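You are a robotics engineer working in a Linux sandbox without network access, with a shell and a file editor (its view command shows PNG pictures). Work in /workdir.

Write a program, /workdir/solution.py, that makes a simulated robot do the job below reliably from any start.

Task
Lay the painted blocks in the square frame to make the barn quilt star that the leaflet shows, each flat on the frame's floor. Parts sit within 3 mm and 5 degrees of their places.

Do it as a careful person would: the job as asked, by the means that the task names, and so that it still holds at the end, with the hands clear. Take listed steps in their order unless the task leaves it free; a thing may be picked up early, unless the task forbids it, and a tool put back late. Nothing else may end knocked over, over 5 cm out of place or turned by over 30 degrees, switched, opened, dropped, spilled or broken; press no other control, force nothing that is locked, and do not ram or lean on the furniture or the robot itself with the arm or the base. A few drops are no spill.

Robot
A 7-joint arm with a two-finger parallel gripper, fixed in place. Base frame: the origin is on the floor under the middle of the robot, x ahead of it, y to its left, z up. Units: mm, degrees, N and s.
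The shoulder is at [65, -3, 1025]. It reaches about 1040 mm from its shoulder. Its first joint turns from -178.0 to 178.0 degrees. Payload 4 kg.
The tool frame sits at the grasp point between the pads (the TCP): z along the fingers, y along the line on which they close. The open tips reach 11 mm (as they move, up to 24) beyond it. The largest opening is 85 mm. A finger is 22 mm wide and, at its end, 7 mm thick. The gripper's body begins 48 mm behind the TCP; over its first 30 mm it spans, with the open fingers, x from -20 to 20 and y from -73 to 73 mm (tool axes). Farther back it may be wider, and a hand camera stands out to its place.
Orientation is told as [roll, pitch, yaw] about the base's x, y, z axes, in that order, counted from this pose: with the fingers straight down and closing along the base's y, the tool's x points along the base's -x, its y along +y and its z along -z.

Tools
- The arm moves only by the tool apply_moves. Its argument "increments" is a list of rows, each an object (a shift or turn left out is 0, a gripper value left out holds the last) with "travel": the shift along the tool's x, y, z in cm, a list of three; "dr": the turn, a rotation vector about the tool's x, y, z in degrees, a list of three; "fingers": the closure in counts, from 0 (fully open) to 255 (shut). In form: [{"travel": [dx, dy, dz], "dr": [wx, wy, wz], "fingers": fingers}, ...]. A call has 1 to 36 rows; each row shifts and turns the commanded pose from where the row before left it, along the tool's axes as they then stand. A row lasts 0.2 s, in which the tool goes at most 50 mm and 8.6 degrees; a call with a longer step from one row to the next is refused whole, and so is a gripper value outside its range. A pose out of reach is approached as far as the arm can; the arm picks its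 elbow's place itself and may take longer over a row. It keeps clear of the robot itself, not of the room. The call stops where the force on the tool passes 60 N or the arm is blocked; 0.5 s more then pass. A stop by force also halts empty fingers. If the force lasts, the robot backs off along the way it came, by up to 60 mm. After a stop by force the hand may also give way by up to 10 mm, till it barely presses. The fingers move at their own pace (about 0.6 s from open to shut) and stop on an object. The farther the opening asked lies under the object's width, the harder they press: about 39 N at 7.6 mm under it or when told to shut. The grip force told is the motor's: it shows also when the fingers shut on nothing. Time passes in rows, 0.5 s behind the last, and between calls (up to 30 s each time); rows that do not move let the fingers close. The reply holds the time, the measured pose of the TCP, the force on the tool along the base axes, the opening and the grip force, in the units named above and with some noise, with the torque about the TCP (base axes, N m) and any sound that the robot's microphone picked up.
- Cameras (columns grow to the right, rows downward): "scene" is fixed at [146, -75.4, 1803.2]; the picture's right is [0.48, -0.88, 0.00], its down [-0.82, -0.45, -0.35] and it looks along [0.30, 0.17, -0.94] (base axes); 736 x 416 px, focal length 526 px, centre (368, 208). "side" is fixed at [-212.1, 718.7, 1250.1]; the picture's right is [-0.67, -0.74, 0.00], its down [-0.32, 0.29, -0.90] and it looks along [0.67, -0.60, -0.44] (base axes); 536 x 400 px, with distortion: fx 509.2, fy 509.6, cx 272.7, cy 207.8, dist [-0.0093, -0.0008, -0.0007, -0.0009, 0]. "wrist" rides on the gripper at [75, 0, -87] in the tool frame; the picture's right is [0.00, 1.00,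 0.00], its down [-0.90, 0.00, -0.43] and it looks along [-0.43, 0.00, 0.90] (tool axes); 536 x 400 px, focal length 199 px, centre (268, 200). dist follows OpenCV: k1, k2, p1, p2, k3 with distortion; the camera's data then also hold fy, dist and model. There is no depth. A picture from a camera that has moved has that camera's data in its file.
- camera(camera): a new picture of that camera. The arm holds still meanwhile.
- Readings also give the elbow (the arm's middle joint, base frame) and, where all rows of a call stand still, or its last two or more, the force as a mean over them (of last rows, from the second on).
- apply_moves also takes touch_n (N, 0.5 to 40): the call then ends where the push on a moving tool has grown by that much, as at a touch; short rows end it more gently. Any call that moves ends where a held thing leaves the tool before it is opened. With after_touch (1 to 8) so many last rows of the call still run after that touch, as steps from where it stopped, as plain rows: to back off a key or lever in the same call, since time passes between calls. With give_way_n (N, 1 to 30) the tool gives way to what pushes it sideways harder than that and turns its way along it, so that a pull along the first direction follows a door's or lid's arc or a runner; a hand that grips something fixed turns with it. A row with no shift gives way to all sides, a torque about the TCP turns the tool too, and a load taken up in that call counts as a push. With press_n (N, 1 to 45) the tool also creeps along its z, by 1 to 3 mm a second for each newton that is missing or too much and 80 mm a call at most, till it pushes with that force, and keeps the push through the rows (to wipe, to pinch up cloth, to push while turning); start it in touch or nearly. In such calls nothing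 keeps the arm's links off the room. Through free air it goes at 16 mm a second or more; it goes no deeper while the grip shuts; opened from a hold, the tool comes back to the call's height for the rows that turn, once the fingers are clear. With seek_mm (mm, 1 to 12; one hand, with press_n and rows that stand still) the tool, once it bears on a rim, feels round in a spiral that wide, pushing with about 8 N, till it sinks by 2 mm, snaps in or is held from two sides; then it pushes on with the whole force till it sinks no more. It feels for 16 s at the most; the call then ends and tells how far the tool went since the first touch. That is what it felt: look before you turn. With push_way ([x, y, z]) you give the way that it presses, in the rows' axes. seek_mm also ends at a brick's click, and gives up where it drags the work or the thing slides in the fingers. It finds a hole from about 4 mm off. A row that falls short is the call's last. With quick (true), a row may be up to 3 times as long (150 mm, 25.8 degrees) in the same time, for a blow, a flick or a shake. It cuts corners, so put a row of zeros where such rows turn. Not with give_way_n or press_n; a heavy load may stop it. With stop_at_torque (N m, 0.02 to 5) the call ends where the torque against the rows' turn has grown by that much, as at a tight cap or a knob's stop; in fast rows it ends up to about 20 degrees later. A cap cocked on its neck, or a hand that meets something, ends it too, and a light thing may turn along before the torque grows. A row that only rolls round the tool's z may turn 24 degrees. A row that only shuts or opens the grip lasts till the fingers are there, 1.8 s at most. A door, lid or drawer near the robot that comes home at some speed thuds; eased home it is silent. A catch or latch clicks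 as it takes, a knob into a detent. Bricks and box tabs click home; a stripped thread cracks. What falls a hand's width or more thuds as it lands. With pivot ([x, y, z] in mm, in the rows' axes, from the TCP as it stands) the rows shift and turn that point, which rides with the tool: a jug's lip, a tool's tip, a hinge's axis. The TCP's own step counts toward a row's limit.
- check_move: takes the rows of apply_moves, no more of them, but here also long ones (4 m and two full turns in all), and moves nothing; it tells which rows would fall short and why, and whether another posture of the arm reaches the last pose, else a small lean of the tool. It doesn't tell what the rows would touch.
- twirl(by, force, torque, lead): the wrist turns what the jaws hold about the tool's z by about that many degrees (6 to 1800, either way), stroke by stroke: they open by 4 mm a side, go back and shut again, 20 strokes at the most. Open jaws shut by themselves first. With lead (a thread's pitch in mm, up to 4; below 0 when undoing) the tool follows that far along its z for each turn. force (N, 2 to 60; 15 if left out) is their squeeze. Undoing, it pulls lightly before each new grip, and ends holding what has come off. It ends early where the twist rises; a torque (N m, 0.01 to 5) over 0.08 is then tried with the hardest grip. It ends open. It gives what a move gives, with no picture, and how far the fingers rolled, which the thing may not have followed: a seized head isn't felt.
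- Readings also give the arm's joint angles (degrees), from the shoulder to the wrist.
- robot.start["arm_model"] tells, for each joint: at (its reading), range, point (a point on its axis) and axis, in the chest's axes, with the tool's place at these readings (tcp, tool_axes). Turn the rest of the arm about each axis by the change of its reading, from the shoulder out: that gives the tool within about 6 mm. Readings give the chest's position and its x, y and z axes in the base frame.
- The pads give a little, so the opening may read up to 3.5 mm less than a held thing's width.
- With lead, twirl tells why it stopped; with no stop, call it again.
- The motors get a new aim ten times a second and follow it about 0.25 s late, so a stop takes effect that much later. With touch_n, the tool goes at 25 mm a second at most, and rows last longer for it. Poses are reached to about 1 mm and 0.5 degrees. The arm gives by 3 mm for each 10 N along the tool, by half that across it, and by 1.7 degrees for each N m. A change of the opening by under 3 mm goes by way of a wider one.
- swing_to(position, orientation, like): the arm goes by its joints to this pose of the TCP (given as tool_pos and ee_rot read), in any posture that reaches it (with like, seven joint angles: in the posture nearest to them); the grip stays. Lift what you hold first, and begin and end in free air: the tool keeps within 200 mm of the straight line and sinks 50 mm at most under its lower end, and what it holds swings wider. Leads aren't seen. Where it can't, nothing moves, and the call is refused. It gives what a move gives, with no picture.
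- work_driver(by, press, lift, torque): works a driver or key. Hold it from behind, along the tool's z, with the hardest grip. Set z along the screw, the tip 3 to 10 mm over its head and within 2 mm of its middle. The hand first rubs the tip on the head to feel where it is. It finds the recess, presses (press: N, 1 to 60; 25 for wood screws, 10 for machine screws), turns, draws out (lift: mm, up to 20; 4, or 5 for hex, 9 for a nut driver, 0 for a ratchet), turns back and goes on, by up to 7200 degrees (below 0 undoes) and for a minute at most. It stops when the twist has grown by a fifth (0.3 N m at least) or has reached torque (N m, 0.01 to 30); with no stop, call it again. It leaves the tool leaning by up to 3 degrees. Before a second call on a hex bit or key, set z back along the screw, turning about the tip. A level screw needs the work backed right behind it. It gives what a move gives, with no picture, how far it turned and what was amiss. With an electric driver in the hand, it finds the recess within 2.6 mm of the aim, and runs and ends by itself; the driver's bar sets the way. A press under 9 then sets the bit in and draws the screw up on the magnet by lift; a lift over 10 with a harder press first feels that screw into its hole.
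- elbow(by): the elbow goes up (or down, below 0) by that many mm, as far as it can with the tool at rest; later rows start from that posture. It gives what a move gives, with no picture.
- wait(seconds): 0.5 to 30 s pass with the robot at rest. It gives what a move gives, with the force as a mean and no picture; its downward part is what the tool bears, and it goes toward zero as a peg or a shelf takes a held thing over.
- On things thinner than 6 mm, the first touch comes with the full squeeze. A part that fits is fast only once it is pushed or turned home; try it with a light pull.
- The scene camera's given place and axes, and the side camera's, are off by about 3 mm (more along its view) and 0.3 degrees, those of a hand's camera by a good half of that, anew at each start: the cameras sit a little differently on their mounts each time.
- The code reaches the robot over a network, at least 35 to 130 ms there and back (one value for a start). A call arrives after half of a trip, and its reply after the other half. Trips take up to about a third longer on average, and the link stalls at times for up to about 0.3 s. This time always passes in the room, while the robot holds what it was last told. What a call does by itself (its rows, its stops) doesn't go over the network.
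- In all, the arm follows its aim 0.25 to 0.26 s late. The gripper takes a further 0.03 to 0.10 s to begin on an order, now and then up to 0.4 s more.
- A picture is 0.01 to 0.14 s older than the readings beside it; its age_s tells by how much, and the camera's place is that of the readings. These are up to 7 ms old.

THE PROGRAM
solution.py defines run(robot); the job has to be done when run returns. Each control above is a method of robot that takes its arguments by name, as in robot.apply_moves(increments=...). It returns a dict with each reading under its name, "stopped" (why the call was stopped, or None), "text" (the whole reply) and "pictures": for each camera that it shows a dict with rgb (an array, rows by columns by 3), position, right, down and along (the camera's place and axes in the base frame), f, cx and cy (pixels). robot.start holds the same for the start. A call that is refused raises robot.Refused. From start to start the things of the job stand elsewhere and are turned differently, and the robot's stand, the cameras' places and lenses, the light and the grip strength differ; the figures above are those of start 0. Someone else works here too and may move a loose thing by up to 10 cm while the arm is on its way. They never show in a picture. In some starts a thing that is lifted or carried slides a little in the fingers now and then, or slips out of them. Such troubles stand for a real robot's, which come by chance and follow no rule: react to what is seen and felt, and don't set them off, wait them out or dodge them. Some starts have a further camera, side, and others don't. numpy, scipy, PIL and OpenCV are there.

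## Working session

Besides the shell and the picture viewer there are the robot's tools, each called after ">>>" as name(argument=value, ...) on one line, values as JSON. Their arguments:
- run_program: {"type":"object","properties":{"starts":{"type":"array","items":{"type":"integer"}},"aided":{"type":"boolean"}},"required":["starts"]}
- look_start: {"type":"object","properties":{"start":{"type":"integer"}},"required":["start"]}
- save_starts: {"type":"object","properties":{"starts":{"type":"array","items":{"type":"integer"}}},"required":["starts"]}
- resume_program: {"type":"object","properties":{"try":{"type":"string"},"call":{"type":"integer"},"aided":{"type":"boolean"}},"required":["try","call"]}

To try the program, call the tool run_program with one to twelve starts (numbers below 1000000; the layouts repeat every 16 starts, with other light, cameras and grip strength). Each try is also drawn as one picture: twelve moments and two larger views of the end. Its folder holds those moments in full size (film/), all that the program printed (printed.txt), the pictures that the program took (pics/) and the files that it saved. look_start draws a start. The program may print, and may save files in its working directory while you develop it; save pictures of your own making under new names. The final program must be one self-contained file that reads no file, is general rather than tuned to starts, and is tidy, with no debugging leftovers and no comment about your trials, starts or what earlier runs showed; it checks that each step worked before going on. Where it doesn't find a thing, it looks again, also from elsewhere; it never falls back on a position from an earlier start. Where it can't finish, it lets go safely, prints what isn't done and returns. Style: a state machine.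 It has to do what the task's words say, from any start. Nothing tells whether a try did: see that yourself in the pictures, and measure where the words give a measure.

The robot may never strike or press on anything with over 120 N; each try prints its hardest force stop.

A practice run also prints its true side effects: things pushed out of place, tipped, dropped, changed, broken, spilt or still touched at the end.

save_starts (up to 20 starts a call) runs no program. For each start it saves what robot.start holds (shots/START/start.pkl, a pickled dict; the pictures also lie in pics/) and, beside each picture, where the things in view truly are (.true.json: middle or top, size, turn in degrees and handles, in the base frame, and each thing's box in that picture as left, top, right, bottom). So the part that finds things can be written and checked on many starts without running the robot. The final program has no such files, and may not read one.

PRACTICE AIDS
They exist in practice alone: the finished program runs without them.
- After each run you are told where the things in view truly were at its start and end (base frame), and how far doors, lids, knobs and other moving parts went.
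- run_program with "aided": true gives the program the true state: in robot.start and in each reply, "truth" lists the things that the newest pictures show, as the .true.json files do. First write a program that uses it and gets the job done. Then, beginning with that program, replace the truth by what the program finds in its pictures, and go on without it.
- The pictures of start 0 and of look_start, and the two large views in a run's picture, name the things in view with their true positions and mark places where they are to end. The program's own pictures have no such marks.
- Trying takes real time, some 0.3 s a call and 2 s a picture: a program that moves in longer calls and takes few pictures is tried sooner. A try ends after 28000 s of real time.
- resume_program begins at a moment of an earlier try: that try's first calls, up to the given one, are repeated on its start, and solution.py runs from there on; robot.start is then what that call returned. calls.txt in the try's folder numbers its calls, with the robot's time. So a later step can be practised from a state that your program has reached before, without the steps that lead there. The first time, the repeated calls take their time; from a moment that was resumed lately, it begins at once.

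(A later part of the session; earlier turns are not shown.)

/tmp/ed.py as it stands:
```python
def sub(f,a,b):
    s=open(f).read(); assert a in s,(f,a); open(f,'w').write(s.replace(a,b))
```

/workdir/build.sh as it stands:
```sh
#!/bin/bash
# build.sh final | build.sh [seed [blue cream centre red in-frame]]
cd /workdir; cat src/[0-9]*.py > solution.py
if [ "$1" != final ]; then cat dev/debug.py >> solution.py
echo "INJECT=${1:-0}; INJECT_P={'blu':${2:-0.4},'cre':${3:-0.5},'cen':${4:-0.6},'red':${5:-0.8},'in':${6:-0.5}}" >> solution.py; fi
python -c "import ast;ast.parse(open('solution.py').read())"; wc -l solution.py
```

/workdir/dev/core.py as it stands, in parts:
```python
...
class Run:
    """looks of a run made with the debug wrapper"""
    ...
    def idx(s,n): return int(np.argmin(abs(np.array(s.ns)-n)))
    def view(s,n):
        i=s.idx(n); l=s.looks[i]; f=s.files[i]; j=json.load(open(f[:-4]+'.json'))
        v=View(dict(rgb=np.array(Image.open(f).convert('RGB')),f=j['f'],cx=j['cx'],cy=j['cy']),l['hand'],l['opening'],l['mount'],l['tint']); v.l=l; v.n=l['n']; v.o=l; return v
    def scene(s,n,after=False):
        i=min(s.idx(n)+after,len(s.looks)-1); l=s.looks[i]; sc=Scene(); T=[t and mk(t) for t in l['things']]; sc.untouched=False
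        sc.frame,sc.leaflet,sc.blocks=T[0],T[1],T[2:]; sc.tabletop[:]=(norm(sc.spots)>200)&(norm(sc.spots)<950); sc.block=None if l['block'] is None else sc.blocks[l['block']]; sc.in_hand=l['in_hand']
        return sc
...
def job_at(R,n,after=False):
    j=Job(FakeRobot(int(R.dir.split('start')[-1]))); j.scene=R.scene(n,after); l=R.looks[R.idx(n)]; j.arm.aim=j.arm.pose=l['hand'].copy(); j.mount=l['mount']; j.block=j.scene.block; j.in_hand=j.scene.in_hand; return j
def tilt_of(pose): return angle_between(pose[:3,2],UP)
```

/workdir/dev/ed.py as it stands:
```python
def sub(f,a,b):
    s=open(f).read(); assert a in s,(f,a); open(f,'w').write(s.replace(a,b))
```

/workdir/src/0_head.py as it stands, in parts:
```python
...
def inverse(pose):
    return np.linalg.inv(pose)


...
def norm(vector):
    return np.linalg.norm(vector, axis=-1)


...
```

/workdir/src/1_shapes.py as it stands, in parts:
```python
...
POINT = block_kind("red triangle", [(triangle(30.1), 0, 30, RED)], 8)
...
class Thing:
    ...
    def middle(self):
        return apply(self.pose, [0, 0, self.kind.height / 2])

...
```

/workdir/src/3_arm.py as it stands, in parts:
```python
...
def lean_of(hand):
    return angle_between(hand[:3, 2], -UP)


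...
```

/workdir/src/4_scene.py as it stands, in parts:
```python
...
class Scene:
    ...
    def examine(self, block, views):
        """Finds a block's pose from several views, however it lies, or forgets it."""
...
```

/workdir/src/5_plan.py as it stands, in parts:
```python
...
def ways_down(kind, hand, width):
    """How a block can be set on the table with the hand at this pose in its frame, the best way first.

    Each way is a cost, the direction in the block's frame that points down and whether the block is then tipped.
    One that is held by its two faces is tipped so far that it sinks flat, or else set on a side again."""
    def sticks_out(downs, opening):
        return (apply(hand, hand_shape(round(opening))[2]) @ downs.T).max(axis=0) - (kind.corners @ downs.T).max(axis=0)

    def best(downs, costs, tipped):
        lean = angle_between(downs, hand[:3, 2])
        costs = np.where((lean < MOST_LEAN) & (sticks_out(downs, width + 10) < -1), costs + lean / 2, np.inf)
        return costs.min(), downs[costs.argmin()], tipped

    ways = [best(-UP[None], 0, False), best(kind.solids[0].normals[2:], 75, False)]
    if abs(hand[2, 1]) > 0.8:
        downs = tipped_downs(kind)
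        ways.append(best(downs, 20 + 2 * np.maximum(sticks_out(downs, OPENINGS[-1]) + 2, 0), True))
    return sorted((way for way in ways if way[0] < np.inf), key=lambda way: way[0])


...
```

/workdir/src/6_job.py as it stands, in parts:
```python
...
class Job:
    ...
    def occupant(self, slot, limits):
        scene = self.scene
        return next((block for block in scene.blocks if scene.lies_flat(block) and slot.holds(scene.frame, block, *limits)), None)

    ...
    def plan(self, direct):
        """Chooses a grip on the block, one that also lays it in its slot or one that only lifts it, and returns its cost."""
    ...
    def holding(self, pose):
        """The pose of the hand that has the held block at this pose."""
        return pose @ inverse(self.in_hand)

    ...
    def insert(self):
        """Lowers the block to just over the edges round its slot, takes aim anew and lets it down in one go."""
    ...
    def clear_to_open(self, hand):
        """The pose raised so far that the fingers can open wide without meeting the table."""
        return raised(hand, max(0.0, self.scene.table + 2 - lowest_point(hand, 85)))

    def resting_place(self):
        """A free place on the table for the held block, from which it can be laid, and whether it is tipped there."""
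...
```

```bash
cd /workdir; sed -n 331,640p src/6_job.py; cat dev/core.py
```

```text
    def measure(self):
        """Measures the frame and the blocks in it from its four sides."""
        self.count("checks of the star", 60)
        self.scene.measure(self.look_round_frame())
        self.measured = True
        return self.choose

    def examine(self):
        """Looks at a block from four sides to learn how it lies."""
        self.count("examinations of a block", 120)
        scene, block = self.scene, self.block
        scene.examine(block, self.look_from_all_sides(block.middle, (-135, -45, 45, 135), 0.6))
        return self.choose if block in scene.blocks or self.setbacks[block.kind] > 3 else self.look_around

    # ---- picking a block up

    def still_there(self):
        return self.block in self.scene.blocks and self.block.sure and not self.scene.frame_lost

    def approach(self):
        """Hovers over the block and makes sure of it and of the grip."""
        self.count("tries to reach a block", 120)
        self.travel(self.hover(backed(self.block.pose @ self.grip.hand, 22)), self.opening)
        self.look()
        if not self.still_there():
            return self.look_around
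        if self.plan(self.direct) == np.inf:
            return self.choose
        error = difference(backed(self.block.pose @ self.grip.hand, 22), self.arm.aim)
        return self.grasp if norm(error[:2]) < 15 and norm(error[3:]) < 20 else self.approach

    def look_around(self):
        """Looks from higher up at the place where a block was expected."""
        kind, near, views = self.block.kind, self.block.middle, []
        self.setbacks[kind] += 1
        for twist in (0, 110, -110):
            if kind in self.scene.missing():
                self.travel(self.looking_at(near, 290, twist), opening=85)
                views.append(self.look())
        if kind in self.scene.missing() and self.scene.in_frame(near, 60):
            views += self.look_round_frame()
        return self.examine if self.find_fallen(kind, views, near) else self.choose

    def search_frame(self):
        """Looks whether a missing block lies on top of those in the frame."""
        views = self.look_round_frame()
        found = any(self.find_fallen(kind, views, self.scene.frame.place) for kind in BLOCKS)
        return self.examine if found else self.choose

    def find_fallen(self, kind, views, near):
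        """Puts a guess from several views in the place of the other guesses of a kind. Returns whether there is one."""
        scene = self.scene
        if kind not in scene.missing():
            return False
        scene.blocks = [block for block in scene.blocks if block.known or block.kind is not kind]
        self.block = scene.guess_at(kind, views, near)
        return self.block is not None

    def grasp(self):
        """Takes the block. The fingers first close only to a little under its width, so that they cannot shoot it away."""
        arm, block, grip = self.arm, self.block, self.grip
        hand = block.pose @ grip.hand
        self.setbacks.update([block, grip])
        arm.move(self.hover(backed(hand, 22)), backed(hand, 22), opening=self.opening)
        if arm.move(hand, step=4, touch=4):
            return self.miss
        self.look()
        if not self.still_there() or norm(difference(block.pose @ grip.hand, hand)) > 4:
            self.withdraw()
            return self.choose if block in self.scene.blocks else self.look_around
        arm.settle(block.pose @ grip.hand, 0.6, 3)
        self.scene.untouched = False
        for opening in (grip.width - 5, 0):
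            arm.fingers(opening)
            if abs(arm.opening - grip.width) > 3:
                arm.fingers(self.opening)
                return self.miss
        self.in_hand, arm.held_width = inverse(arm.pose) @ block.pose, grip.width
        self.look()
        self.slid = self.tipped = False
        self.measured &= not self.scene.in_frame(block.place, 25)
        arm.move(raised(arm.aim, 22), step=6)
        return self.carry if self.direct else self.put_aside

    def miss(self):
        """Gives up a grasp that did not feel as it should."""
        self.block.known = self.block.sure = self.measured = False
        self.withdraw()
        return self.examine

    def withdraw(self):
        """Draws the empty fingers back and up, and looks."""
        arm = self.arm
        arm.move(backed(arm.aim, 16), step=4)
        arm.move(backed(arm.aim, 20), self.hover(backed(arm.aim, 34)))
        self.look()

    # ---- laying it down

    def holding(self, pose):
        """The pose of the hand that has the held block at this pose."""
        return pose @ inverse(self.in_hand)

    def held_seat(self):
        """The held block's pose in its slot, if it can be laid as it sits in the fingers, and its drop."""
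        _, pose, drop = self.seat(inverse(self.in_hand), self.grip.width, self.obstacles())
        return None if self.slid else pose, drop

    def carry(self):
        """Brings the block over its slot, wherever the frame now stands."""
        self.count("tries to lay a block", 120)
        if self.scene.frame_lost:
            return self.regain_frame
        seat, _ = self.held_seat()
        if seat is None:
            return self.put_aside
        self.travel(self.hover(self.holding(seat)))
        self.look()
        return self.insert if self.seat_still_at(seat) else self.carry

    def seat_still_at(self, seat):
        now, _ = self.held_seat()
        return now is not None and norm(difference(now, seat)) < 5 and not self.scene.frame_lost

    def insert(self):
        """Lowers the block to just over the edges round its slot, takes aim anew and lets it down in one go."""
        arm, scene, block = self.arm, self.scene, self.block
        seat, drop = self.held_seat()
        over = min(self.obstacles().top_near(seat[:3, 3], block.kind.radius + 8) - seat[2, 3], CORNER.height) + 3.5
        offset = [*self.RETRY_OFFSETS[self.setbacks[self.slot] % len(self.RETRY_OFFSETS)], 0, 0, 0, 0]
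        self.measured = False
        if not arm.move(self.holding(raised(best_seat(scene, block, seat)[0], over)), step=4, touch=self.TOUCH):
            self.look()
            if self.seat_still_at(seat):
                seat, drop = self.held_seat()
                entry = nudged(best_seat(scene, block, seat)[0], offset)
                end = entry if block.kind is POINT else seat
                arm.settle(self.holding(raised(entry, over)), 0.6, 4)
                arm.move(*[self.holding(raised(pose, height)) for pose, height in
                           ((entry, drop + 4.5), (end, drop + 2), (end, drop or -4))], step=1.3, touch=self.TOUCH)
                if (arm.pose @ self.in_hand)[2, 3] < seat[2, 3] + drop + 4.5:
                    return self.release
        self.setbacks[self.slot] += 1
        arm.move(self.hover(arm.aim), step=6)
        return self.carry if self.setbacks[self.slot] % 4 else self.put_aside

    def release(self):
        """Opens the fingers as far as there is room, draws them back and sees how the block lies."""
        arm, scene, block, obstacles = self.arm, self.scene, self.block, self.obstacles()
        spare = next((spare for spare in (10, 7) if obstacles.room(arm.pose, self.grip.width + spare) > 2), 4.5)
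        pose = arm.pose @ self.in_hand
        block.pose, block.known, block.sure = scene.flattened(pose), pose[2, 2] > 0.95 and not self.tipped, False
        if scene.in_frame(block.place):
            self.setbacks.clear()
        self.in_hand, arm.held_width = None, 0.0
        if self.tipped:
            arm.move(self.clear_to_open(arm.aim), step=2)
            arm.fingers(85)
            arm.move(*rolled_upright(arm.aim))
        else:
            arm.fingers(self.grip.width + spare)
        self.withdraw()
        if not block.known:
            return self.examine
        return self.choose if block in scene.blocks else self.look_around

    def clear_to_open(self, hand):
        """The pose raised so far that the fingers can open wide without meeting the table."""
        return raised(hand, max(0.0, self.scene.table + 2 - lowest_point(hand, 85)))

    def resting_place(self):
        """A free place on the table for the held block, from which it can be laid, and whether it is tipped there."""
        arm, scene, block, obstacles = self.arm, self.scene, self.block, self.obstacles()
        next_grips = [(grip.cost + self.laying_cost(grip, obstacles), grip) for grip in GRIPS[block.kind]
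                      if block.kind is self.slot.kind and grip.lean < 1]

        def cost(pose):
            hands, opening = [self.holding(pose)], self.grip.width + 10
            if tipped:
                hands, opening = [self.clear_to_open(hands[0]), *rolled_upright(self.clear_to_open(hands[0]))[1::2]], 85
            effort = max(map(self.reach_cost, hands)) + abs(arm.twist(hands[0]) - arm.twist(arm.aim)) / 90
            room = min(obstacles.room(hand, opening) for hand in hands) if effort < np.inf else 0
            if room < 1:
                return np.inf
            afterwards = min([60] + [price + self.reach_cost(scene.flattened(pose) @ grip.hand) for price, grip in next_grips])
            return effort + 3 * (Obstacles.PLENTY - room) + afterwards

        for _, down, tipped in ways_down(block.kind, inverse(self.in_hand), self.grip.width):
            height = scene.table + (block.kind.corners @ down).max()
            for spot in scene.free_spots(block, arm):
                pose = min((pose_of([*spot, height], yaw) @ set_down(down) for yaw in range(0, 360, 15)), key=cost)
                if cost(pose) < np.inf:
                    return pose, tipped
        raise GiveUp("no free place on the table")

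    def put_aside(self):
        """Sets the held block down on a free part of the table."""
        self.count("blocks set aside", 80)
        arm, block = self.arm, self.block
        pose, self.tipped = self.resting_place()
        self.travel(self.hover(self.holding(pose)))
        self.look()
        if self.obstacles().top_near(pose[:3, 3], block.kind.radius + 3) > self.scene.table:
            return self.put_aside
        arm.move(self.hover(self.holding(pose)), self.holding(raised(pose, 12)), step=12)
        arm.move(self.holding(raised(pose, -8)), step=1.5, touch=self.TOUCH)
        return self.release

    # ---- troubles and the end

    def slide(self):
        """Sets the shut fingertips on a block and slides it to the goal."""
        self.count("tries to slide a block into place", 60)
        arm, scene, block, obstacles = self.arm, self.scene, self.block, Obstacles(self.scene, self.block)
        self.setbacks[block] += 1
        shift, top = inverse(block.pose) @ self.goal, block.summit
        hand = min((arm.facing(top + tip_reach(0) * UP, twist) for twist in range(-135, 136, 15)),
                   key=lambda hand: self.reach_cost(hand) - 2 * obstacles.room(hand, 0))
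        self.travel(self.hover(hand), opening=0)
        self.look()
        if not self.still_there() or norm(block.summit - top) > 4:
            return self.choose
        if not arm.move(raised(hand, 5), step=8, touch=self.TOUCH):
            arm.move(raised(hand, -5), step=1, touch=self.TOUCH)
        pressed = raised(arm.aim, -1.5)
        end = block.pose @ shift @ inverse(block.pose) @ pressed
        way = difference(end, pressed)[:3]
        end[:3, 3] += self.SLIDE_LAG * way / max(norm(way), 1.0)
        arm.move(pressed, end, raised(end, 6), step=1)
        block.known = block.sure = scene.lies_flat(block)
        block.pose = block.pose @ shift
        self.measured = False
        self.withdraw()
        return self.choose if block.known and block in scene.blocks else self.examine

    def make_room(self):
        """Frees a block that the fingers cannot get round: lifts a neighbour away, or slides it toward the open."""
        scene, block = self.scene, self.block
        bottom = apply(block.pose, block.kind.corners)[:, 2].min()
        if bottom < scene.flattened(block.pose)[2, 3] + 12 or self.setbacks[block] > 2:
            for self.block in sorted(neighbours(scene, block, block.pose), key=lambda other: other.distance(block.middle)):
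                if self.block.sure and self.plan(False) < np.inf:
                    return self.approach
        obstacles = Obstacles(scene, block)
        points = np.vstack([obstacles.points, obstacles.leaflet])
        points = points[points[:, 2] > bottom + 3] - block.middle
        way = max((20 * heading(angle) for angle in range(0, 360, 30)), key=lambda way: norm((points - way)[:, :2]).min())
        self.block, self.goal = block, nudged(block.pose, [*way, 0, 0, 0])
        return self.slide

    def recover_from_slip(self):
        self.count("blocks that slipped from the fingers", 25)
        arm, scene, block = self.arm, self.scene, self.block
        if self.held:
            block.pose = scene.flattened(arm.pose @ self.in_hand)
            self.in_hand, arm.held_width, self.measured = None, 0.0, False
            scene.blocks.remove(block)
        arm.move(raised(arm.aim, 50), step=10)
        arm.fingers(85)
        self.look()
        return self.look_around

    def back_off(self):
        """Gets clear after a step was cut short, and brings the arm back into its usual posture."""
        self.count("stops of the arm", 15)
        arm = self.arm
        self.measured = False
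        self.setbacks[self.grip] += 3
        with contextlib.suppress(Blocked):
            arm.move(raised(arm.aim, 60), step=15)
        if not self.tries["searches of the table"]:
            return self.begin
        self.travel(self.overview(arm.bearing(arm.pose[:3, 3])[0], 0, 400))
        arm.unwind(arm.aim)
        return self.put_aside if self.held else self.survey

    def finish(self):
        self.travel(self.overview(self.arm.bearing(self.scene.frame.place)[0], 0, 380))
        print("The star is laid.")

    def give_up(self, reason):
        """Sets down what is held, takes the hand up and tells what is left to do."""
        arm = self.arm
        with contextlib.suppress(GiveUp, Slipped, Blocked, self.robot.Refused):
            self.tries.clear()
            state = self.put_aside
            while self.held:
                state = state()
        with contextlib.suppress(Slipped, Blocked, self.robot.Refused):
            if self.held:
                arm.move(raised(arm.aim, self.scene.table - arm.aim[2, 3]), step=3, touch=self.TOUCH)
                arm.held_width = 0.0
                arm.fingers(arm.opening + 10)
            arm.move(raised(arm.aim, 80), step=10)
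        left = collections.Counter(slot.kind.name for slot in self.slots if not self.occupant(slot, self.IN_PLACE))
        print(f"Not finished ({reason}). Not in place: {', '.join(f'{count} x {name}' for name, count in left.items())}.")


def run(robot):
    Job(robot).run()
import glob,pickle,sys,time,json
exec(''.join(open(f).read() for f in sorted(glob.glob('/workdir/src/[0-9]*.py'))))
np.set_printoptions(precision=2,suppress=True,linewidth=170)
NOM=np.eye(4); NOM[:3,:3]=np.array([[0,1,0],[-0.9028,0,-0.43],[-0.43,0,0.9028]]).T; NOM[:3,3]=[75,0,-87.5]
def hand_of(o):
    p=np.eye(4); p[:3,:3]=Rotation.from_euler('xyz',o['ee_rot'],degrees=True).as_matrix(); p[:3,3]=o['tool_pos']; return p@FINGERS_DOWN
def load(run,mount=NOM):
    L=pickle.load(open(f'/workdir/runs/{run}/log.pkl','rb')); out=[]
    for t,o in L:
        if o.get('pictures') and 'wrist' in o['pictures']:
            v=View(o['pictures']['wrist'],hand_of(o),o['opening'],mount,np.array([-0.05,-0.22])); v.tag=t; v.o=o; out.append(v)
    return out
KIND={'square quilt frame':FRAME,'blue square block':CORNER,'large cream triangle':SIDE,'small red triangle':POINT}
def truth(v):
    return [Thing(KIND[t['name']],pose_of(np.array(t['centre'])-[0,0,KIND[t['name']].height/2],t['yaw'])) for t in v.o['truth'] if t['name'] in KIND]
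PAL=np.array([[0,0,0],[0,160,0],[255,0,0],[0,0,255],[255,255,0],[200,130,60],[80,80,80],[240,240,240]],np.uint8)
def draw(v,things,s=1,im=None):
    im=cv2.resize(v.rgb.astype(np.uint8) if im is None else im,None,fx=s,fy=s,interpolation=cv2.INTER_CUBIC)
    for t in things:
        for so in t.kind.solids:
            P=apply(t.pose,so.corners); uv=(v.project(P)+.5)*s-.5; ok=(P-v.eye)@v.pose[:3,2]>5
            fac=(so.normals@apply(inverse(t.pose),v.eye)>so.offsets)
            for i,j in so.edges:
                onf=(abs(so.normals@so.corners[i]-so.offsets)<1e-3)&(abs(so.normals@so.corners[j]-so.offsets)<1e-3)
                if ok[i] and ok[j] and (fac&onf).any(): cv2.line(im,tuple(np.rint(uv[i]*8).astype(int).tolist()),tuple(np.rint(uv[j]*8).astype(int).tolist()),(0,255,255),1,cv2.LINE_AA,3)
    return im
def sheet(ims,n=3,name='b'):
    ims=list(ims)
    while len(ims)%n: ims.append(ims[0]*0)
    cv2.imwrite(f'/workdir/v/{name}.png',np.vstack([np.hstack(ims[i:i+n]) for i in range(0,len(ims),n)])[...,::-1])
from PIL import Image
BYNAME={k.name:k for k in (FRAME,LEAFLET,*BLOCKS)}
def mk(t):
    b=Thing(BYNAME[t[0]],t[1].copy(),t[3]); b.sure=t[2]; b.known=t[4] if len(t)>4 else t[2]; return b
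class Run:
    """looks of a run made with the debug wrapper"""
    def __init__(s,run):
        s.dir=f'/workdir/runs/{run}'; d=pickle.load(open(s.dir+'/dev.pkl','rb')); s.looks=d['looks']; s.log=d['log']
        s.files=sorted(glob.glob(s.dir+'/pics/*_wrist.png'),key=lambda f:int(f.split('/')[-1].split('_')[0]))[1:]; s.ns=[l['n'] for l in s.looks]
    def idx(s,n): return int(np.argmin(abs(np.array(s.ns)-n)))
    def view(s,n):
        i=s.idx(n); l=s.looks[i]; f=s.files[i]; j=json.load(open(f[:-4]+'.json'))
        v=View(dict(rgb=np.array(Image.open(f).convert('RGB')),f=j['f'],cx=j['cx'],cy=j['cy']),l['hand'],l['opening'],l['mount'],l['tint']); v.l=l; v.n=l['n']; v.o=l; return v
    def scene(s,n,after=False):
        i=min(s.idx(n)+after,len(s.looks)-1); l=s.looks[i]; sc=Scene(); T=[t and mk(t) for t in l['things']]; sc.untouched=False
        sc.frame,sc.leaflet,sc.blocks=T[0],T[1],T[2:]; sc.tabletop[:]=(norm(sc.spots)>200)&(norm(sc.spots)<950); sc.block=None if l['block'] is None else sc.blocks[l['block']]; sc.in_hand=l['in_hand']
        return sc
    def show(s,ns,scale=1,n=3,after=True,name='b',crop=None,lines=True):
        ims=[]
        for k in ns:
            v=s.view(k); sc=s.scene(k,after)
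            if sc.in_hand is not None and sc.block: sc.block.pose=v.hand@sc.in_hand
            im=draw(v,sc.things() if lines else [],scale)
            if crop: im=np.ascontiguousarray(im[int(crop[1]*scale):int(crop[3]*scale),int(crop[0]*scale):int(crop[2]*scale)])
            cv2.putText(im,str(v.n),(5,20),0,.7,(255,255,0),2); ims.append(im)
        sheet(ims,n,name)
class FakeRobot:
    class Refused(Exception): pass
    def __init__(s,n): s.start=pickle.load(open(f'/workdir/shots/{n%16}/start.pkl','rb'))
def job_at(R,n,after=False):
    j=Job(FakeRobot(int(R.dir.split('start')[-1]))); j.scene=R.scene(n,after); l=R.looks[R.idx(n)]; j.arm.aim=j.arm.pose=l['hand'].copy(); j.mount=l['mount']; j.block=j.scene.block; j.in_hand=j.scene.in_hand; return j
def tilt_of(pose): return angle_between(pose[:3,2],UP)
```

```bash
cd /workdir; python - <<'E'
import sys; sys.path.insert(0,'dev')
from ed import sub
sub('src/5_plan.py','best(kind.solids[0].normals[2:], 75, False)','best(kind.solids[0].normals[2:], 100, False)')
E
cd dev; ls; cat tq.sh; cat sm.py; ./tq.sh 016_start107 | grep -n -i "examine\|found" | head -60
```

```text
c1.py
core.py
debug.py
ed.py
ev.py
exp1.py
lib.py
q1.py
r1.py
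r2.py
r3.py
r4.py
s1.py
showlog.py
sm.py
src_v1
src_v2
t1.py
t2.py
t3.py
t4.py
t5.py
t6.py
tq.sh
tr.sh
u1.py
u2.py
u3.py
u4.py
u5.py
u6.py
u7.py
v0.py
w1.py
w2.py
w3.py
w4.py
w5.py
w6.py
w7.py
w8.py
w9.py
x1.py
z1.py
z2.py
#!/bin/bash
./tr.sh "$@" | grep -v -E 'touch|PLACED|approach|frame moved| measure t' | sed -e 's/ t[0-9]*//' -e 's/direct w[0-9]* lean 0 cost [0-9] open [0-9]*//' -e 's/recover_from_slip/slip/' -e 's/\.[0-9]\([] ]\)/\1/g' -e "s/(\[/[/g; s/\.0,/,/g" | cut -c1-130 | awk '{printf "%s | ", $0} /grasp|slide/{printf "\n"}'
from ev import *
import re,os
for d in sorted(glob.glob('/workdir/runs/%s_*'%sys.argv[1])):
    run=os.path.basename(d); R=Run(run); tr=open(d+'/trace.txt').read(); T=[l['truth'] for l in R.looks if l['truth']]
    E=sorted(errors(T[-1],R.scene(R.ns[-1]).frame),key=lambda x:-norm(x[1][:2]))
    print(run,len(E),' '.join('%d:%.1f'%(i,norm(e[:2])) for i,e in E[:3]),'%.1f°'%max(abs(e[3]) for _,e in E),'|',*['%s %d'%(k,tr.count(p)) for k,p in(('slide',' slide t'),('SLID','SLID'),('aside',' put_aside'),('slip','recover_from'),('ins',' insert t'),('exam',' examine'),('meas',' measure t'),('stop','back_off'),('lost','   lost'),('new','   new')) if tr.count(p)],'|',tr.strip().split()[-1])
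16:254 examine crea [563 -64 767 86 0] | 258 lost crea [563 -64 767] | 258 new crea [564 -42 767] True | 260 look_around crea [563 -64 767 86 0] | 262 grasp slot 2 ASIDE w43 lean 0 cost 0 open 48 | 
17:267 new blue [580 -77 767] True | 267 examine crea [563 -42 767 72 0] | 269 lost crea [563 -42 767] | 269 new crea [555 -32 767] True | 273 look_around crea [563 -42 767 72 0] | 275 grasp slot 7  | 
18:285 examine crea [559 -27 767 66 0] | 291 found [555 -32 780 28] Trueruth [556, -32, 782], 29) | 293 grasp slot 7 ASIDE w43 lean 7 cost 4 open 55 | 
23:374 examine cent [483 -71 767 -3 0] | 378 lost crea [447 -11 767] | 380 new crea [441 -4 767] False | 380 found [483 -66 801 0] Trueruth | 382 grasp slot 1 ASIDE w44 lean 0 cost 0 open 56 | 
27:467 INJECT slot 10 [457 -65 856] in frame | 468 slip | 471 look_around red [459 12 767 -50 0] | 483 new red [382 -91 740] False | 485 examine red [439 -77 781 0 0] | 491 found [437 -73 799 89] Trueruth [438, -74, 800], 90) | 493 grasp slot 10 ASIDE w58 lean 23 cost 18 open 70 | 
32:570 INJECT slot 11 [465 29 868] in frame | 571 slip | 574 look_around red [466 -46 767 -94 0] | 588 examine red [476 38 791 0 0] | 594 found [487 17 800 19] Trueruth [485, 17, 800], 90) | 596 grasp slot 11 ASIDE w30 lean 0 cost 2 open 42 | 
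33:607 examine red [497 11 786 -92 19] | 613 found [497 33 797 89] Trueruth [497, 15, 800], 90) [489, 44, 782], 0) | 615 grasp slot 11 ASIDE w30 lean 52 cost 48 open 42 | 
38:706 INJECT slot 12 [534 20 853] in frame | 707 slip | 710 look_around red [516 -17 767 -4 0] | 712 new red [546 46 767] False | 720 lost red [546 47 767] | 720 new red [556 45 767] True | 724 examine red [551 43 776 0 0] | 730 found [552 44 786 50] Trueruth [552, 44, 788], 131) | 732 grasp slot 12 ASIDE w58 lean 0 cost 3 open 70 | 
52:1060 release red [579 17 787 43 0] | 1064 examine red [569 170 740 74 0] | 1070 found [568 165 750 89] Trueruth [569, 165, 751], 90) | 1072 grasp slot 16 ASIDE w30 lean 56 cost 50 open 42 | 
53:1078 put_aside red [583 161 749 30 89] | 1082 release red [579 168 828 -151 35] | 1088 lost red [579 169 740] | 1088 new red [601 155 740] False | 1088 look_around red [579 169 740 -150 0] | 1090 new red [611 179 740] False | 1094 lost red [611 179 740] | 1094 examine red [604 164 746 0 0] | 1100 found [603 160 749 89] Trueruth [604, 161, 751], 90) | 1102 grasp slot 16 ASIDE w30 lean 56 cost 50 open 42 | 
```

```bash
cd /workdir/dev; cat > y1.py <<'E'
from core import *
def near_truth(R,n,p):
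    T=R.looks[R.idx(n)]['truth']; return [(t['name'][:9],t['centre'],t['tilt']) for t in T if norm(np.array(t['centre'])-p)<32 and 'frame' not in t['name']]
import re
for run in sys.argv[1:]:
  R=Run(run); tr=open(R.dir+'/trace.txt').read().split('\n')
  for l in tr:
    m=re.match(r'(\d+) examine',l)
    if not m: continue
    n=int(m.group(1)); i=[k for k,x in enumerate(R.ns) if x>n][0]
    f=[x for x in tr if 'found' in x and n<int(x.split()[0])<n+12]
    if not f: continue
    e=int(f[0].split()[0]); ns=[x for x in R.ns if n<x<=e]
    sc=R.scene(ns[0]); b=sc.block
    if b is None or b.kind is not POINT: continue
    t=time.time(); V=[R.view(k) for k in ns]; sc.examine(b,V)
    print(run,n,len(V),b.middle.round(0),'tilt %.0f'%tilt_of(b.pose),b.sure,b in sc.blocks,near_truth(R,e,b.middle),'%.1fs'%(time.time()-t))
E
python y1.py 016_start107 016_start102 2>&1 | cut -c1-190
```

```text
016_start107 485 3 [437. -74. 800.] tilt 90 True True [('small red', [438.0, -74.0, 800.0], 90), ('blue squa', [446.0, -80.0, 776.0], 0)] 5.2s
016_start107 588 3 [485.  15. 803.] tilt 89 True True [('small red', [485.0, 17.0, 800.0], 90)] 4.9s
016_start107 607 3 [497.  13. 803.] tilt 89 True True [('small red', [497.0, 15.0, 800.0], 90)] 4.4s
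016_start107 724 3 [552.  45. 787.] tilt 50 True True [('small red', [552.0, 44.0, 788.0], 131)] 2.7s
016_start107 1064 3 [569. 166. 750.] tilt 90 True True [('small red', [569.0, 165.0, 751.0], 90)] 2.9s
016_start107 1094 3 [604. 160. 750.] tilt 90 True True [('small red', [604.0, 161.0, 751.0], 90)] 2.8s
016_start102 398 3 [369. 112. 788.] tilt 50 True True [('small red', [369.0, 112.0, 790.0], 50)] 3.7s
016_start102 519 3 [337.  61. 799.] tilt 90 True True [('large cre', [335.0, 53.0, 776.0], 0), ('small red', [337.0, 61.0, 800.0], 90)] 3.6s
```

```bash
cd /workdir/dev; cat > y2.py <<'E'
from core import *
for run,n in (('016_start107',1072),('016_start107',493),('016_start107',596),('016_start107',732),('016_start102',404),('016_start102',527)):
    R=Run(run); i=[k for k,x in enumerate(R.ns) if x>=n][0]; j=job_at(R,R.ns[i]); sc=j.scene; b=j.block
    if b is None: print('no block'); continue
    j.in_hand=None
    j.slot=next(s for s in j.slots if not j.occupant(s,j.NEARLY_IN_PLACE))
    t=time.time(); c=j.plan(False); 
    print(run,n,b.kind.name,b.middle.round(0),'tilt %.0f'%tilt_of(b.pose),'cost %.0f'%c,'%.1fs'%(time.time()-t))
    if c==np.inf: continue
    g=j.grip; h=b.pose@g.hand
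    print('   w',g.width,'lean in block %.0f'%g.lean,'hand lean %.0f'%lean_of(h),'gcost %.0f'%g.cost,'open',j.opening,[(round(w[0]),w[2]) for w in ways_down(b.kind,g.hand,g.width)])
    j.in_hand=inverse(g.hand); j.arm.aim=h; t=time.time(); p,tip=j.resting_place(); H=j.holding(p)
    print('   rest',p[:3,3].round(0),'tilt %.0f'%tilt_of(p),tip,'hand lean %.0f'%lean_of(H),'lift to open %.1f'%(j.clear_to_open(H)-H)[2,3],'%.1fs'%(time.time()-t))
E
python y2.py
```

```text
016_start107 1072 red triangle [569. 166. 750.] tilt 90 cost 62 0.1s
   w 30.0 lean in block 90 hand lean 29 gcost 57 open 42.0 [(53, True), (115, False)]
   rest [580. 180. 755.] tilt 35 True hand lean 55 lift to open 2.7 0.3s
016_start107 493 red triangle [437. -74. 800.] tilt 90 cost 27 0.0s
   w 58.5 lean in block 24 hand lean 66 gcost 18 open 70.5 [(12, False)]
   rest [ 440. -200.  740.] tilt 0 False hand lean 24 lift to open 0.0 0.3s
016_start107 596 red triangle [487.  17. 801.] tilt 19 cost 6 0.0s
   w 30.4 lean in block 0 hand lean 19 gcost 2 open 42.4 [(0, False)]
   rest [500. 180. 740.] tilt 0 False hand lean 0 lift to open 0.0 0.3s
016_start107 732 red triangle [552.  45. 787.] tilt 50 cost 17 0.1s
   w 58.5 lean in block 0 hand lean 50 gcost 3 open 70.5 [(0, False)]
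   rest [500. 180. 740.] tilt 0 False hand lean 0 lift to open 0.0 0.3s
016_start102 404 red triangle [371. 115. 786.] tilt 0 cost 1 0.0s
   w 30.4 lean in block 0 hand lean 0 gcost 0 open 42.4 [(0, False)]
   rest [360. 240. 740.] tilt 0 False hand lean 0 lift to open 0.0 0.1s
016_start102 527 red triangle [337.  61. 799.] tilt 90 cost 73 0.2s
   w 30.0 lean in block 90 hand lean 61 gcost 64 open 42.0 [(60, True), (130, False)]
   rest [360. 240. 759.] tilt 34 True hand lean 56 lift to open 6.1 0.3s
```

```bash
cd /workdir; ./build.sh
```

```text
1959 solution.py
```

>>> run_program(starts=[2,5,9], aided=true)

```text
start 2: the program ran to its end; ended at 3163 s after 1658 calls; force stops 0; side effects: none; picture: runs/017_start2/film.png
truly, at the start (base frame, mm): square quilt frame middle [478.0, 50.0, 757.0], turned -90.0 degrees; blue square block middle [582.0, -178.0, 749.0], turned 155.0 degrees; large cream triangle middle [412.0, -291.0, 749.0], turned -21.0 degrees; small red triangle middle [669.0, -296.0, 755.0], turned -47.0 degrees; small red triangle middle [306.0, -59.0, 755.0], turned -2.0 degrees; blue square block middle [507.0, 344.0, 749.0], turned -70.0 degrees; large cream triangle middle [486.0, -157.0, 749.0], turned -79.0 degrees; small red triangle middle [573.0, -361.0, 755.0], turned 115.0 degrees; small red triangle middle [304.0, 80.0, 755.0], turned 85.0 degrees; blue square block middle [593.0, 300.0, 749.0], turned 175.0 degrees; large cream triangle middle [387.0, 445.0, 749.0], turned 34.0 degrees; small red triangle middle [631.0, 173.0, 755.0], turned 71.0 degrees; small red triangle middle [674.0, 325.0, 755.0], turned 18.0 degrees; blue square block middle [307.0, 315.0, 749.0], turned 85.0 degrees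; large cream triangle middle [416.0, 266.0, 749.0], turned -65.0 degrees; small red triangle middle [289.0, 218.0, 755.0], turned -56.0 degrees
truly, at the end (base frame, mm): square quilt frame middle [478.0, 50.0, 757.0], turned -90.0 degrees; blue square block middle [545.0, 119.0, 776.0], turned 180.0 degrees; large cream triangle middle [478.0, 119.0, 776.0], turned -180.0 degrees; small red triangle middle [443.0, -6.0, 782.0], turned 45.0 degrees; small red triangle middle [535.0, 18.0, 782.0], turned 135.0 degrees; blue square block middle [410.0, 118.0, 776.0], turned -180.0 degrees; large cream triangle middle [479.0, -17.0, 776.0], turned 0.0 degrees; small red triangle middle [512.0, -6.0, 782.0], turned -45.0 degrees; small red triangle middle [534.0, 85.0, 782.0], turned 45.0 degrees; blue square block middle [545.0, -18.0, 776.0], turned -180.0 degrees; large cream triangle middle [409.0, 51.0, 776.0], turned -90.0 degrees; small red triangle middle [445.0, 108.0, 782.0], turned 135.0 degrees; small red triangle middle [420.0, 17.0, 782.0], turned -135.0 degrees; blue square block middle [410.0, -18.0, 776.0], turned 90.0 degrees; large cream triangle middle [546.0, 51.0, 776.0], turned 90.0 degrees; small red triangle middle [421.0, 85.0, 782.0], turned -45.0 degrees
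The star is laid.

start 5: the program ran to its end; ended at 695 s after 465 calls; force stops 0; side effects: none; picture: runs/017_start5/film.png
truly, at the start (base frame, mm): square quilt frame middle [546.0, 90.0, 757.0], turned -88.0 degrees; blue square block middle [558.0, -191.0, 749.0], turned 165.0 degrees; large cream triangle middle [415.0, -272.0, 749.0], turned -118.0 degrees; small red triangle middle [660.0, -86.0, 755.0], turned 139.0 degrees; small red triangle middle [379.0, 56.0, 755.0], turned -122.0 degrees; blue square block middle [366.0, 536.0, 749.0], turned 63.0 degrees; large cream triangle middle [533.0, -101.0, 749.0], turned -90.0 degrees; small red triangle middle [618.0, -270.0, 755.0], turned -105.0 degrees; small red triangle middle [762.0, -206.0, 755.0], turned 150.0 degrees; blue square block middle [380.0, 377.0, 749.0], turned -138.0 degrees; large cream triangle middle [569.0, 388.0, 749.0], turned 2.0 degrees; small red triangle middle [527.0, 268.0, 755.0], turned 104.0 degrees; small red triangle middle [770.0, 487.0, 755.0], turned -138.0 degrees; blue square block middle [383.0, 275.0, 749.0], turned -94.0 degrees; large cream triangle middle [368.0, 144.0, 749.0], turned -176.0 degrees; small red triangle middle [662.0, 352.0, 755.0], turned 151.0 degrees
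truly, at the end (base frame, mm): square quilt frame middle [604.0, 79.0, 757.0], turned -88.0 degrees; blue square block middle [669.0, 150.0, 776.0], turned -178.0 degrees; large cream triangle middle [606.0, 11.0, 776.0], turned 2.0 degrees; small red triangle middle [660.0, 116.0, 782.0], turned 47.0 degrees; small red triangle middle [545.0, 110.0, 782.0], turned -43.0 degrees; blue square block middle [674.0, 14.0, 776.0], turned 2.0 degrees; large cream triangle middle [672.0, 82.0, 776.0], turned 92.0 degrees; small red triangle middle [573.0, 22.0, 782.0], turned 47.0 degrees; small red triangle middle [640.0, 23.0, 782.0], turned -42.0 degrees; blue square block middle [538.0, 9.0, 776.0], turned -178.0 degrees; large cream triangle middle [535.0, 77.0, 776.0], turned -88.0 degrees; small red triangle middle [568.0, 134.0, 782.0], turned 137.0 degrees; small red triangle middle [661.0, 48.0, 782.0], turned 137.0 degrees; blue square block middle [533.0, 145.0, 776.0], turned -88.0 degrees; large cream triangle middle [600.0, 148.0, 776.0], turned -178.0 degrees; small red triangle middle [547.0, 44.0, 782.0], turned -133.0 degrees
The star is laid.

start 9: the program ran to its end; ended at 1787 s after 1020 calls; force stops 0; side effects: none; picture: runs/017_start9/film.png
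truly, at the start (base frame, mm): square quilt frame middle [501.0, 113.0, 757.0], turned -179.0 degrees; blue square block middle [281.0, -183.0, 749.0], turned 135.0 degrees; large cream triangle middle [431.0, -192.0, 749.0], turned -10.0 degrees; small red triangle middle [492.0, -56.0, 755.0], turned 59.0 degrees; small red triangle middle [331.0, 84.0, 755.0], turned 124.0 degrees; blue square block middle [560.0, 467.0, 749.0], turned 121.0 degrees; large cream triangle middle [535.0, -152.0, 749.0], turned 70.0 degrees; small red triangle middle [615.0, -67.0, 755.0], turned -1.0 degrees; small red triangle middle [604.0, -249.0, 755.0], turned -26.0 degrees; blue square block middle [369.0, 351.0, 749.0], turned -153.0 degrees; large cream triangle middle [379.0, 512.0, 749.0], turned 87.0 degrees; small red triangle middle [657.0, 545.0, 755.0], turned -167.0 degrees; small red triangle middle [692.0, 428.0, 755.0], turned -154.0 degrees; blue square block middle [343.0, 261.0, 749.0], turned 167.0 degrees; large cream triangle middle [477.0, 276.0, 749.0], turned -167.0 degrees; small red triangle middle [589.0, 299.0, 755.0], turned 106.0 degrees
truly, at the end (base frame, mm): square quilt frame middle [501.0, 113.0, 757.0], turned -179.0 degrees; blue square block middle [570.0, 46.0, 776.0], turned -179.0 degrees; large cream triangle middle [433.0, 112.0, 776.0], turned -89.0 degrees; small red triangle middle [558.0, 147.0, 782.0], turned 45.0 degrees; small red triangle middle [534.0, 169.0, 782.0], turned -134.0 degrees; blue square block middle [434.0, 44.0, 776.0], turned 91.0 degrees; large cream triangle middle [501.0, 181.0, 776.0], turned -179.0 degrees; small red triangle middle [443.0, 146.0, 782.0], turned -44.0 degrees; small red triangle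 middle [425.0, -303.0, 755.0], turned -45.0 degrees; blue square block middle [433.0, 180.0, 776.0], turned -179.0 degrees; large cream triangle middle [502.0, 44.0, 776.0], turned 1.0 degrees; small red triangle middle [468.0, 56.0, 782.0], turned 46.0 degrees; small red triangle middle [536.0, 55.0, 782.0], turned -45.0 degrees; blue square block middle [568.0, 182.0, 776.0], turned 91.0 degrees; large cream triangle middle [570.0, 114.0, 776.0], turned 90.0 degrees; small red triangle middle [467.0, 169.0, 782.0], turned 136.0 degrees
Not finished (too many searches of the table). Not in place: 1 x red triangle.
```

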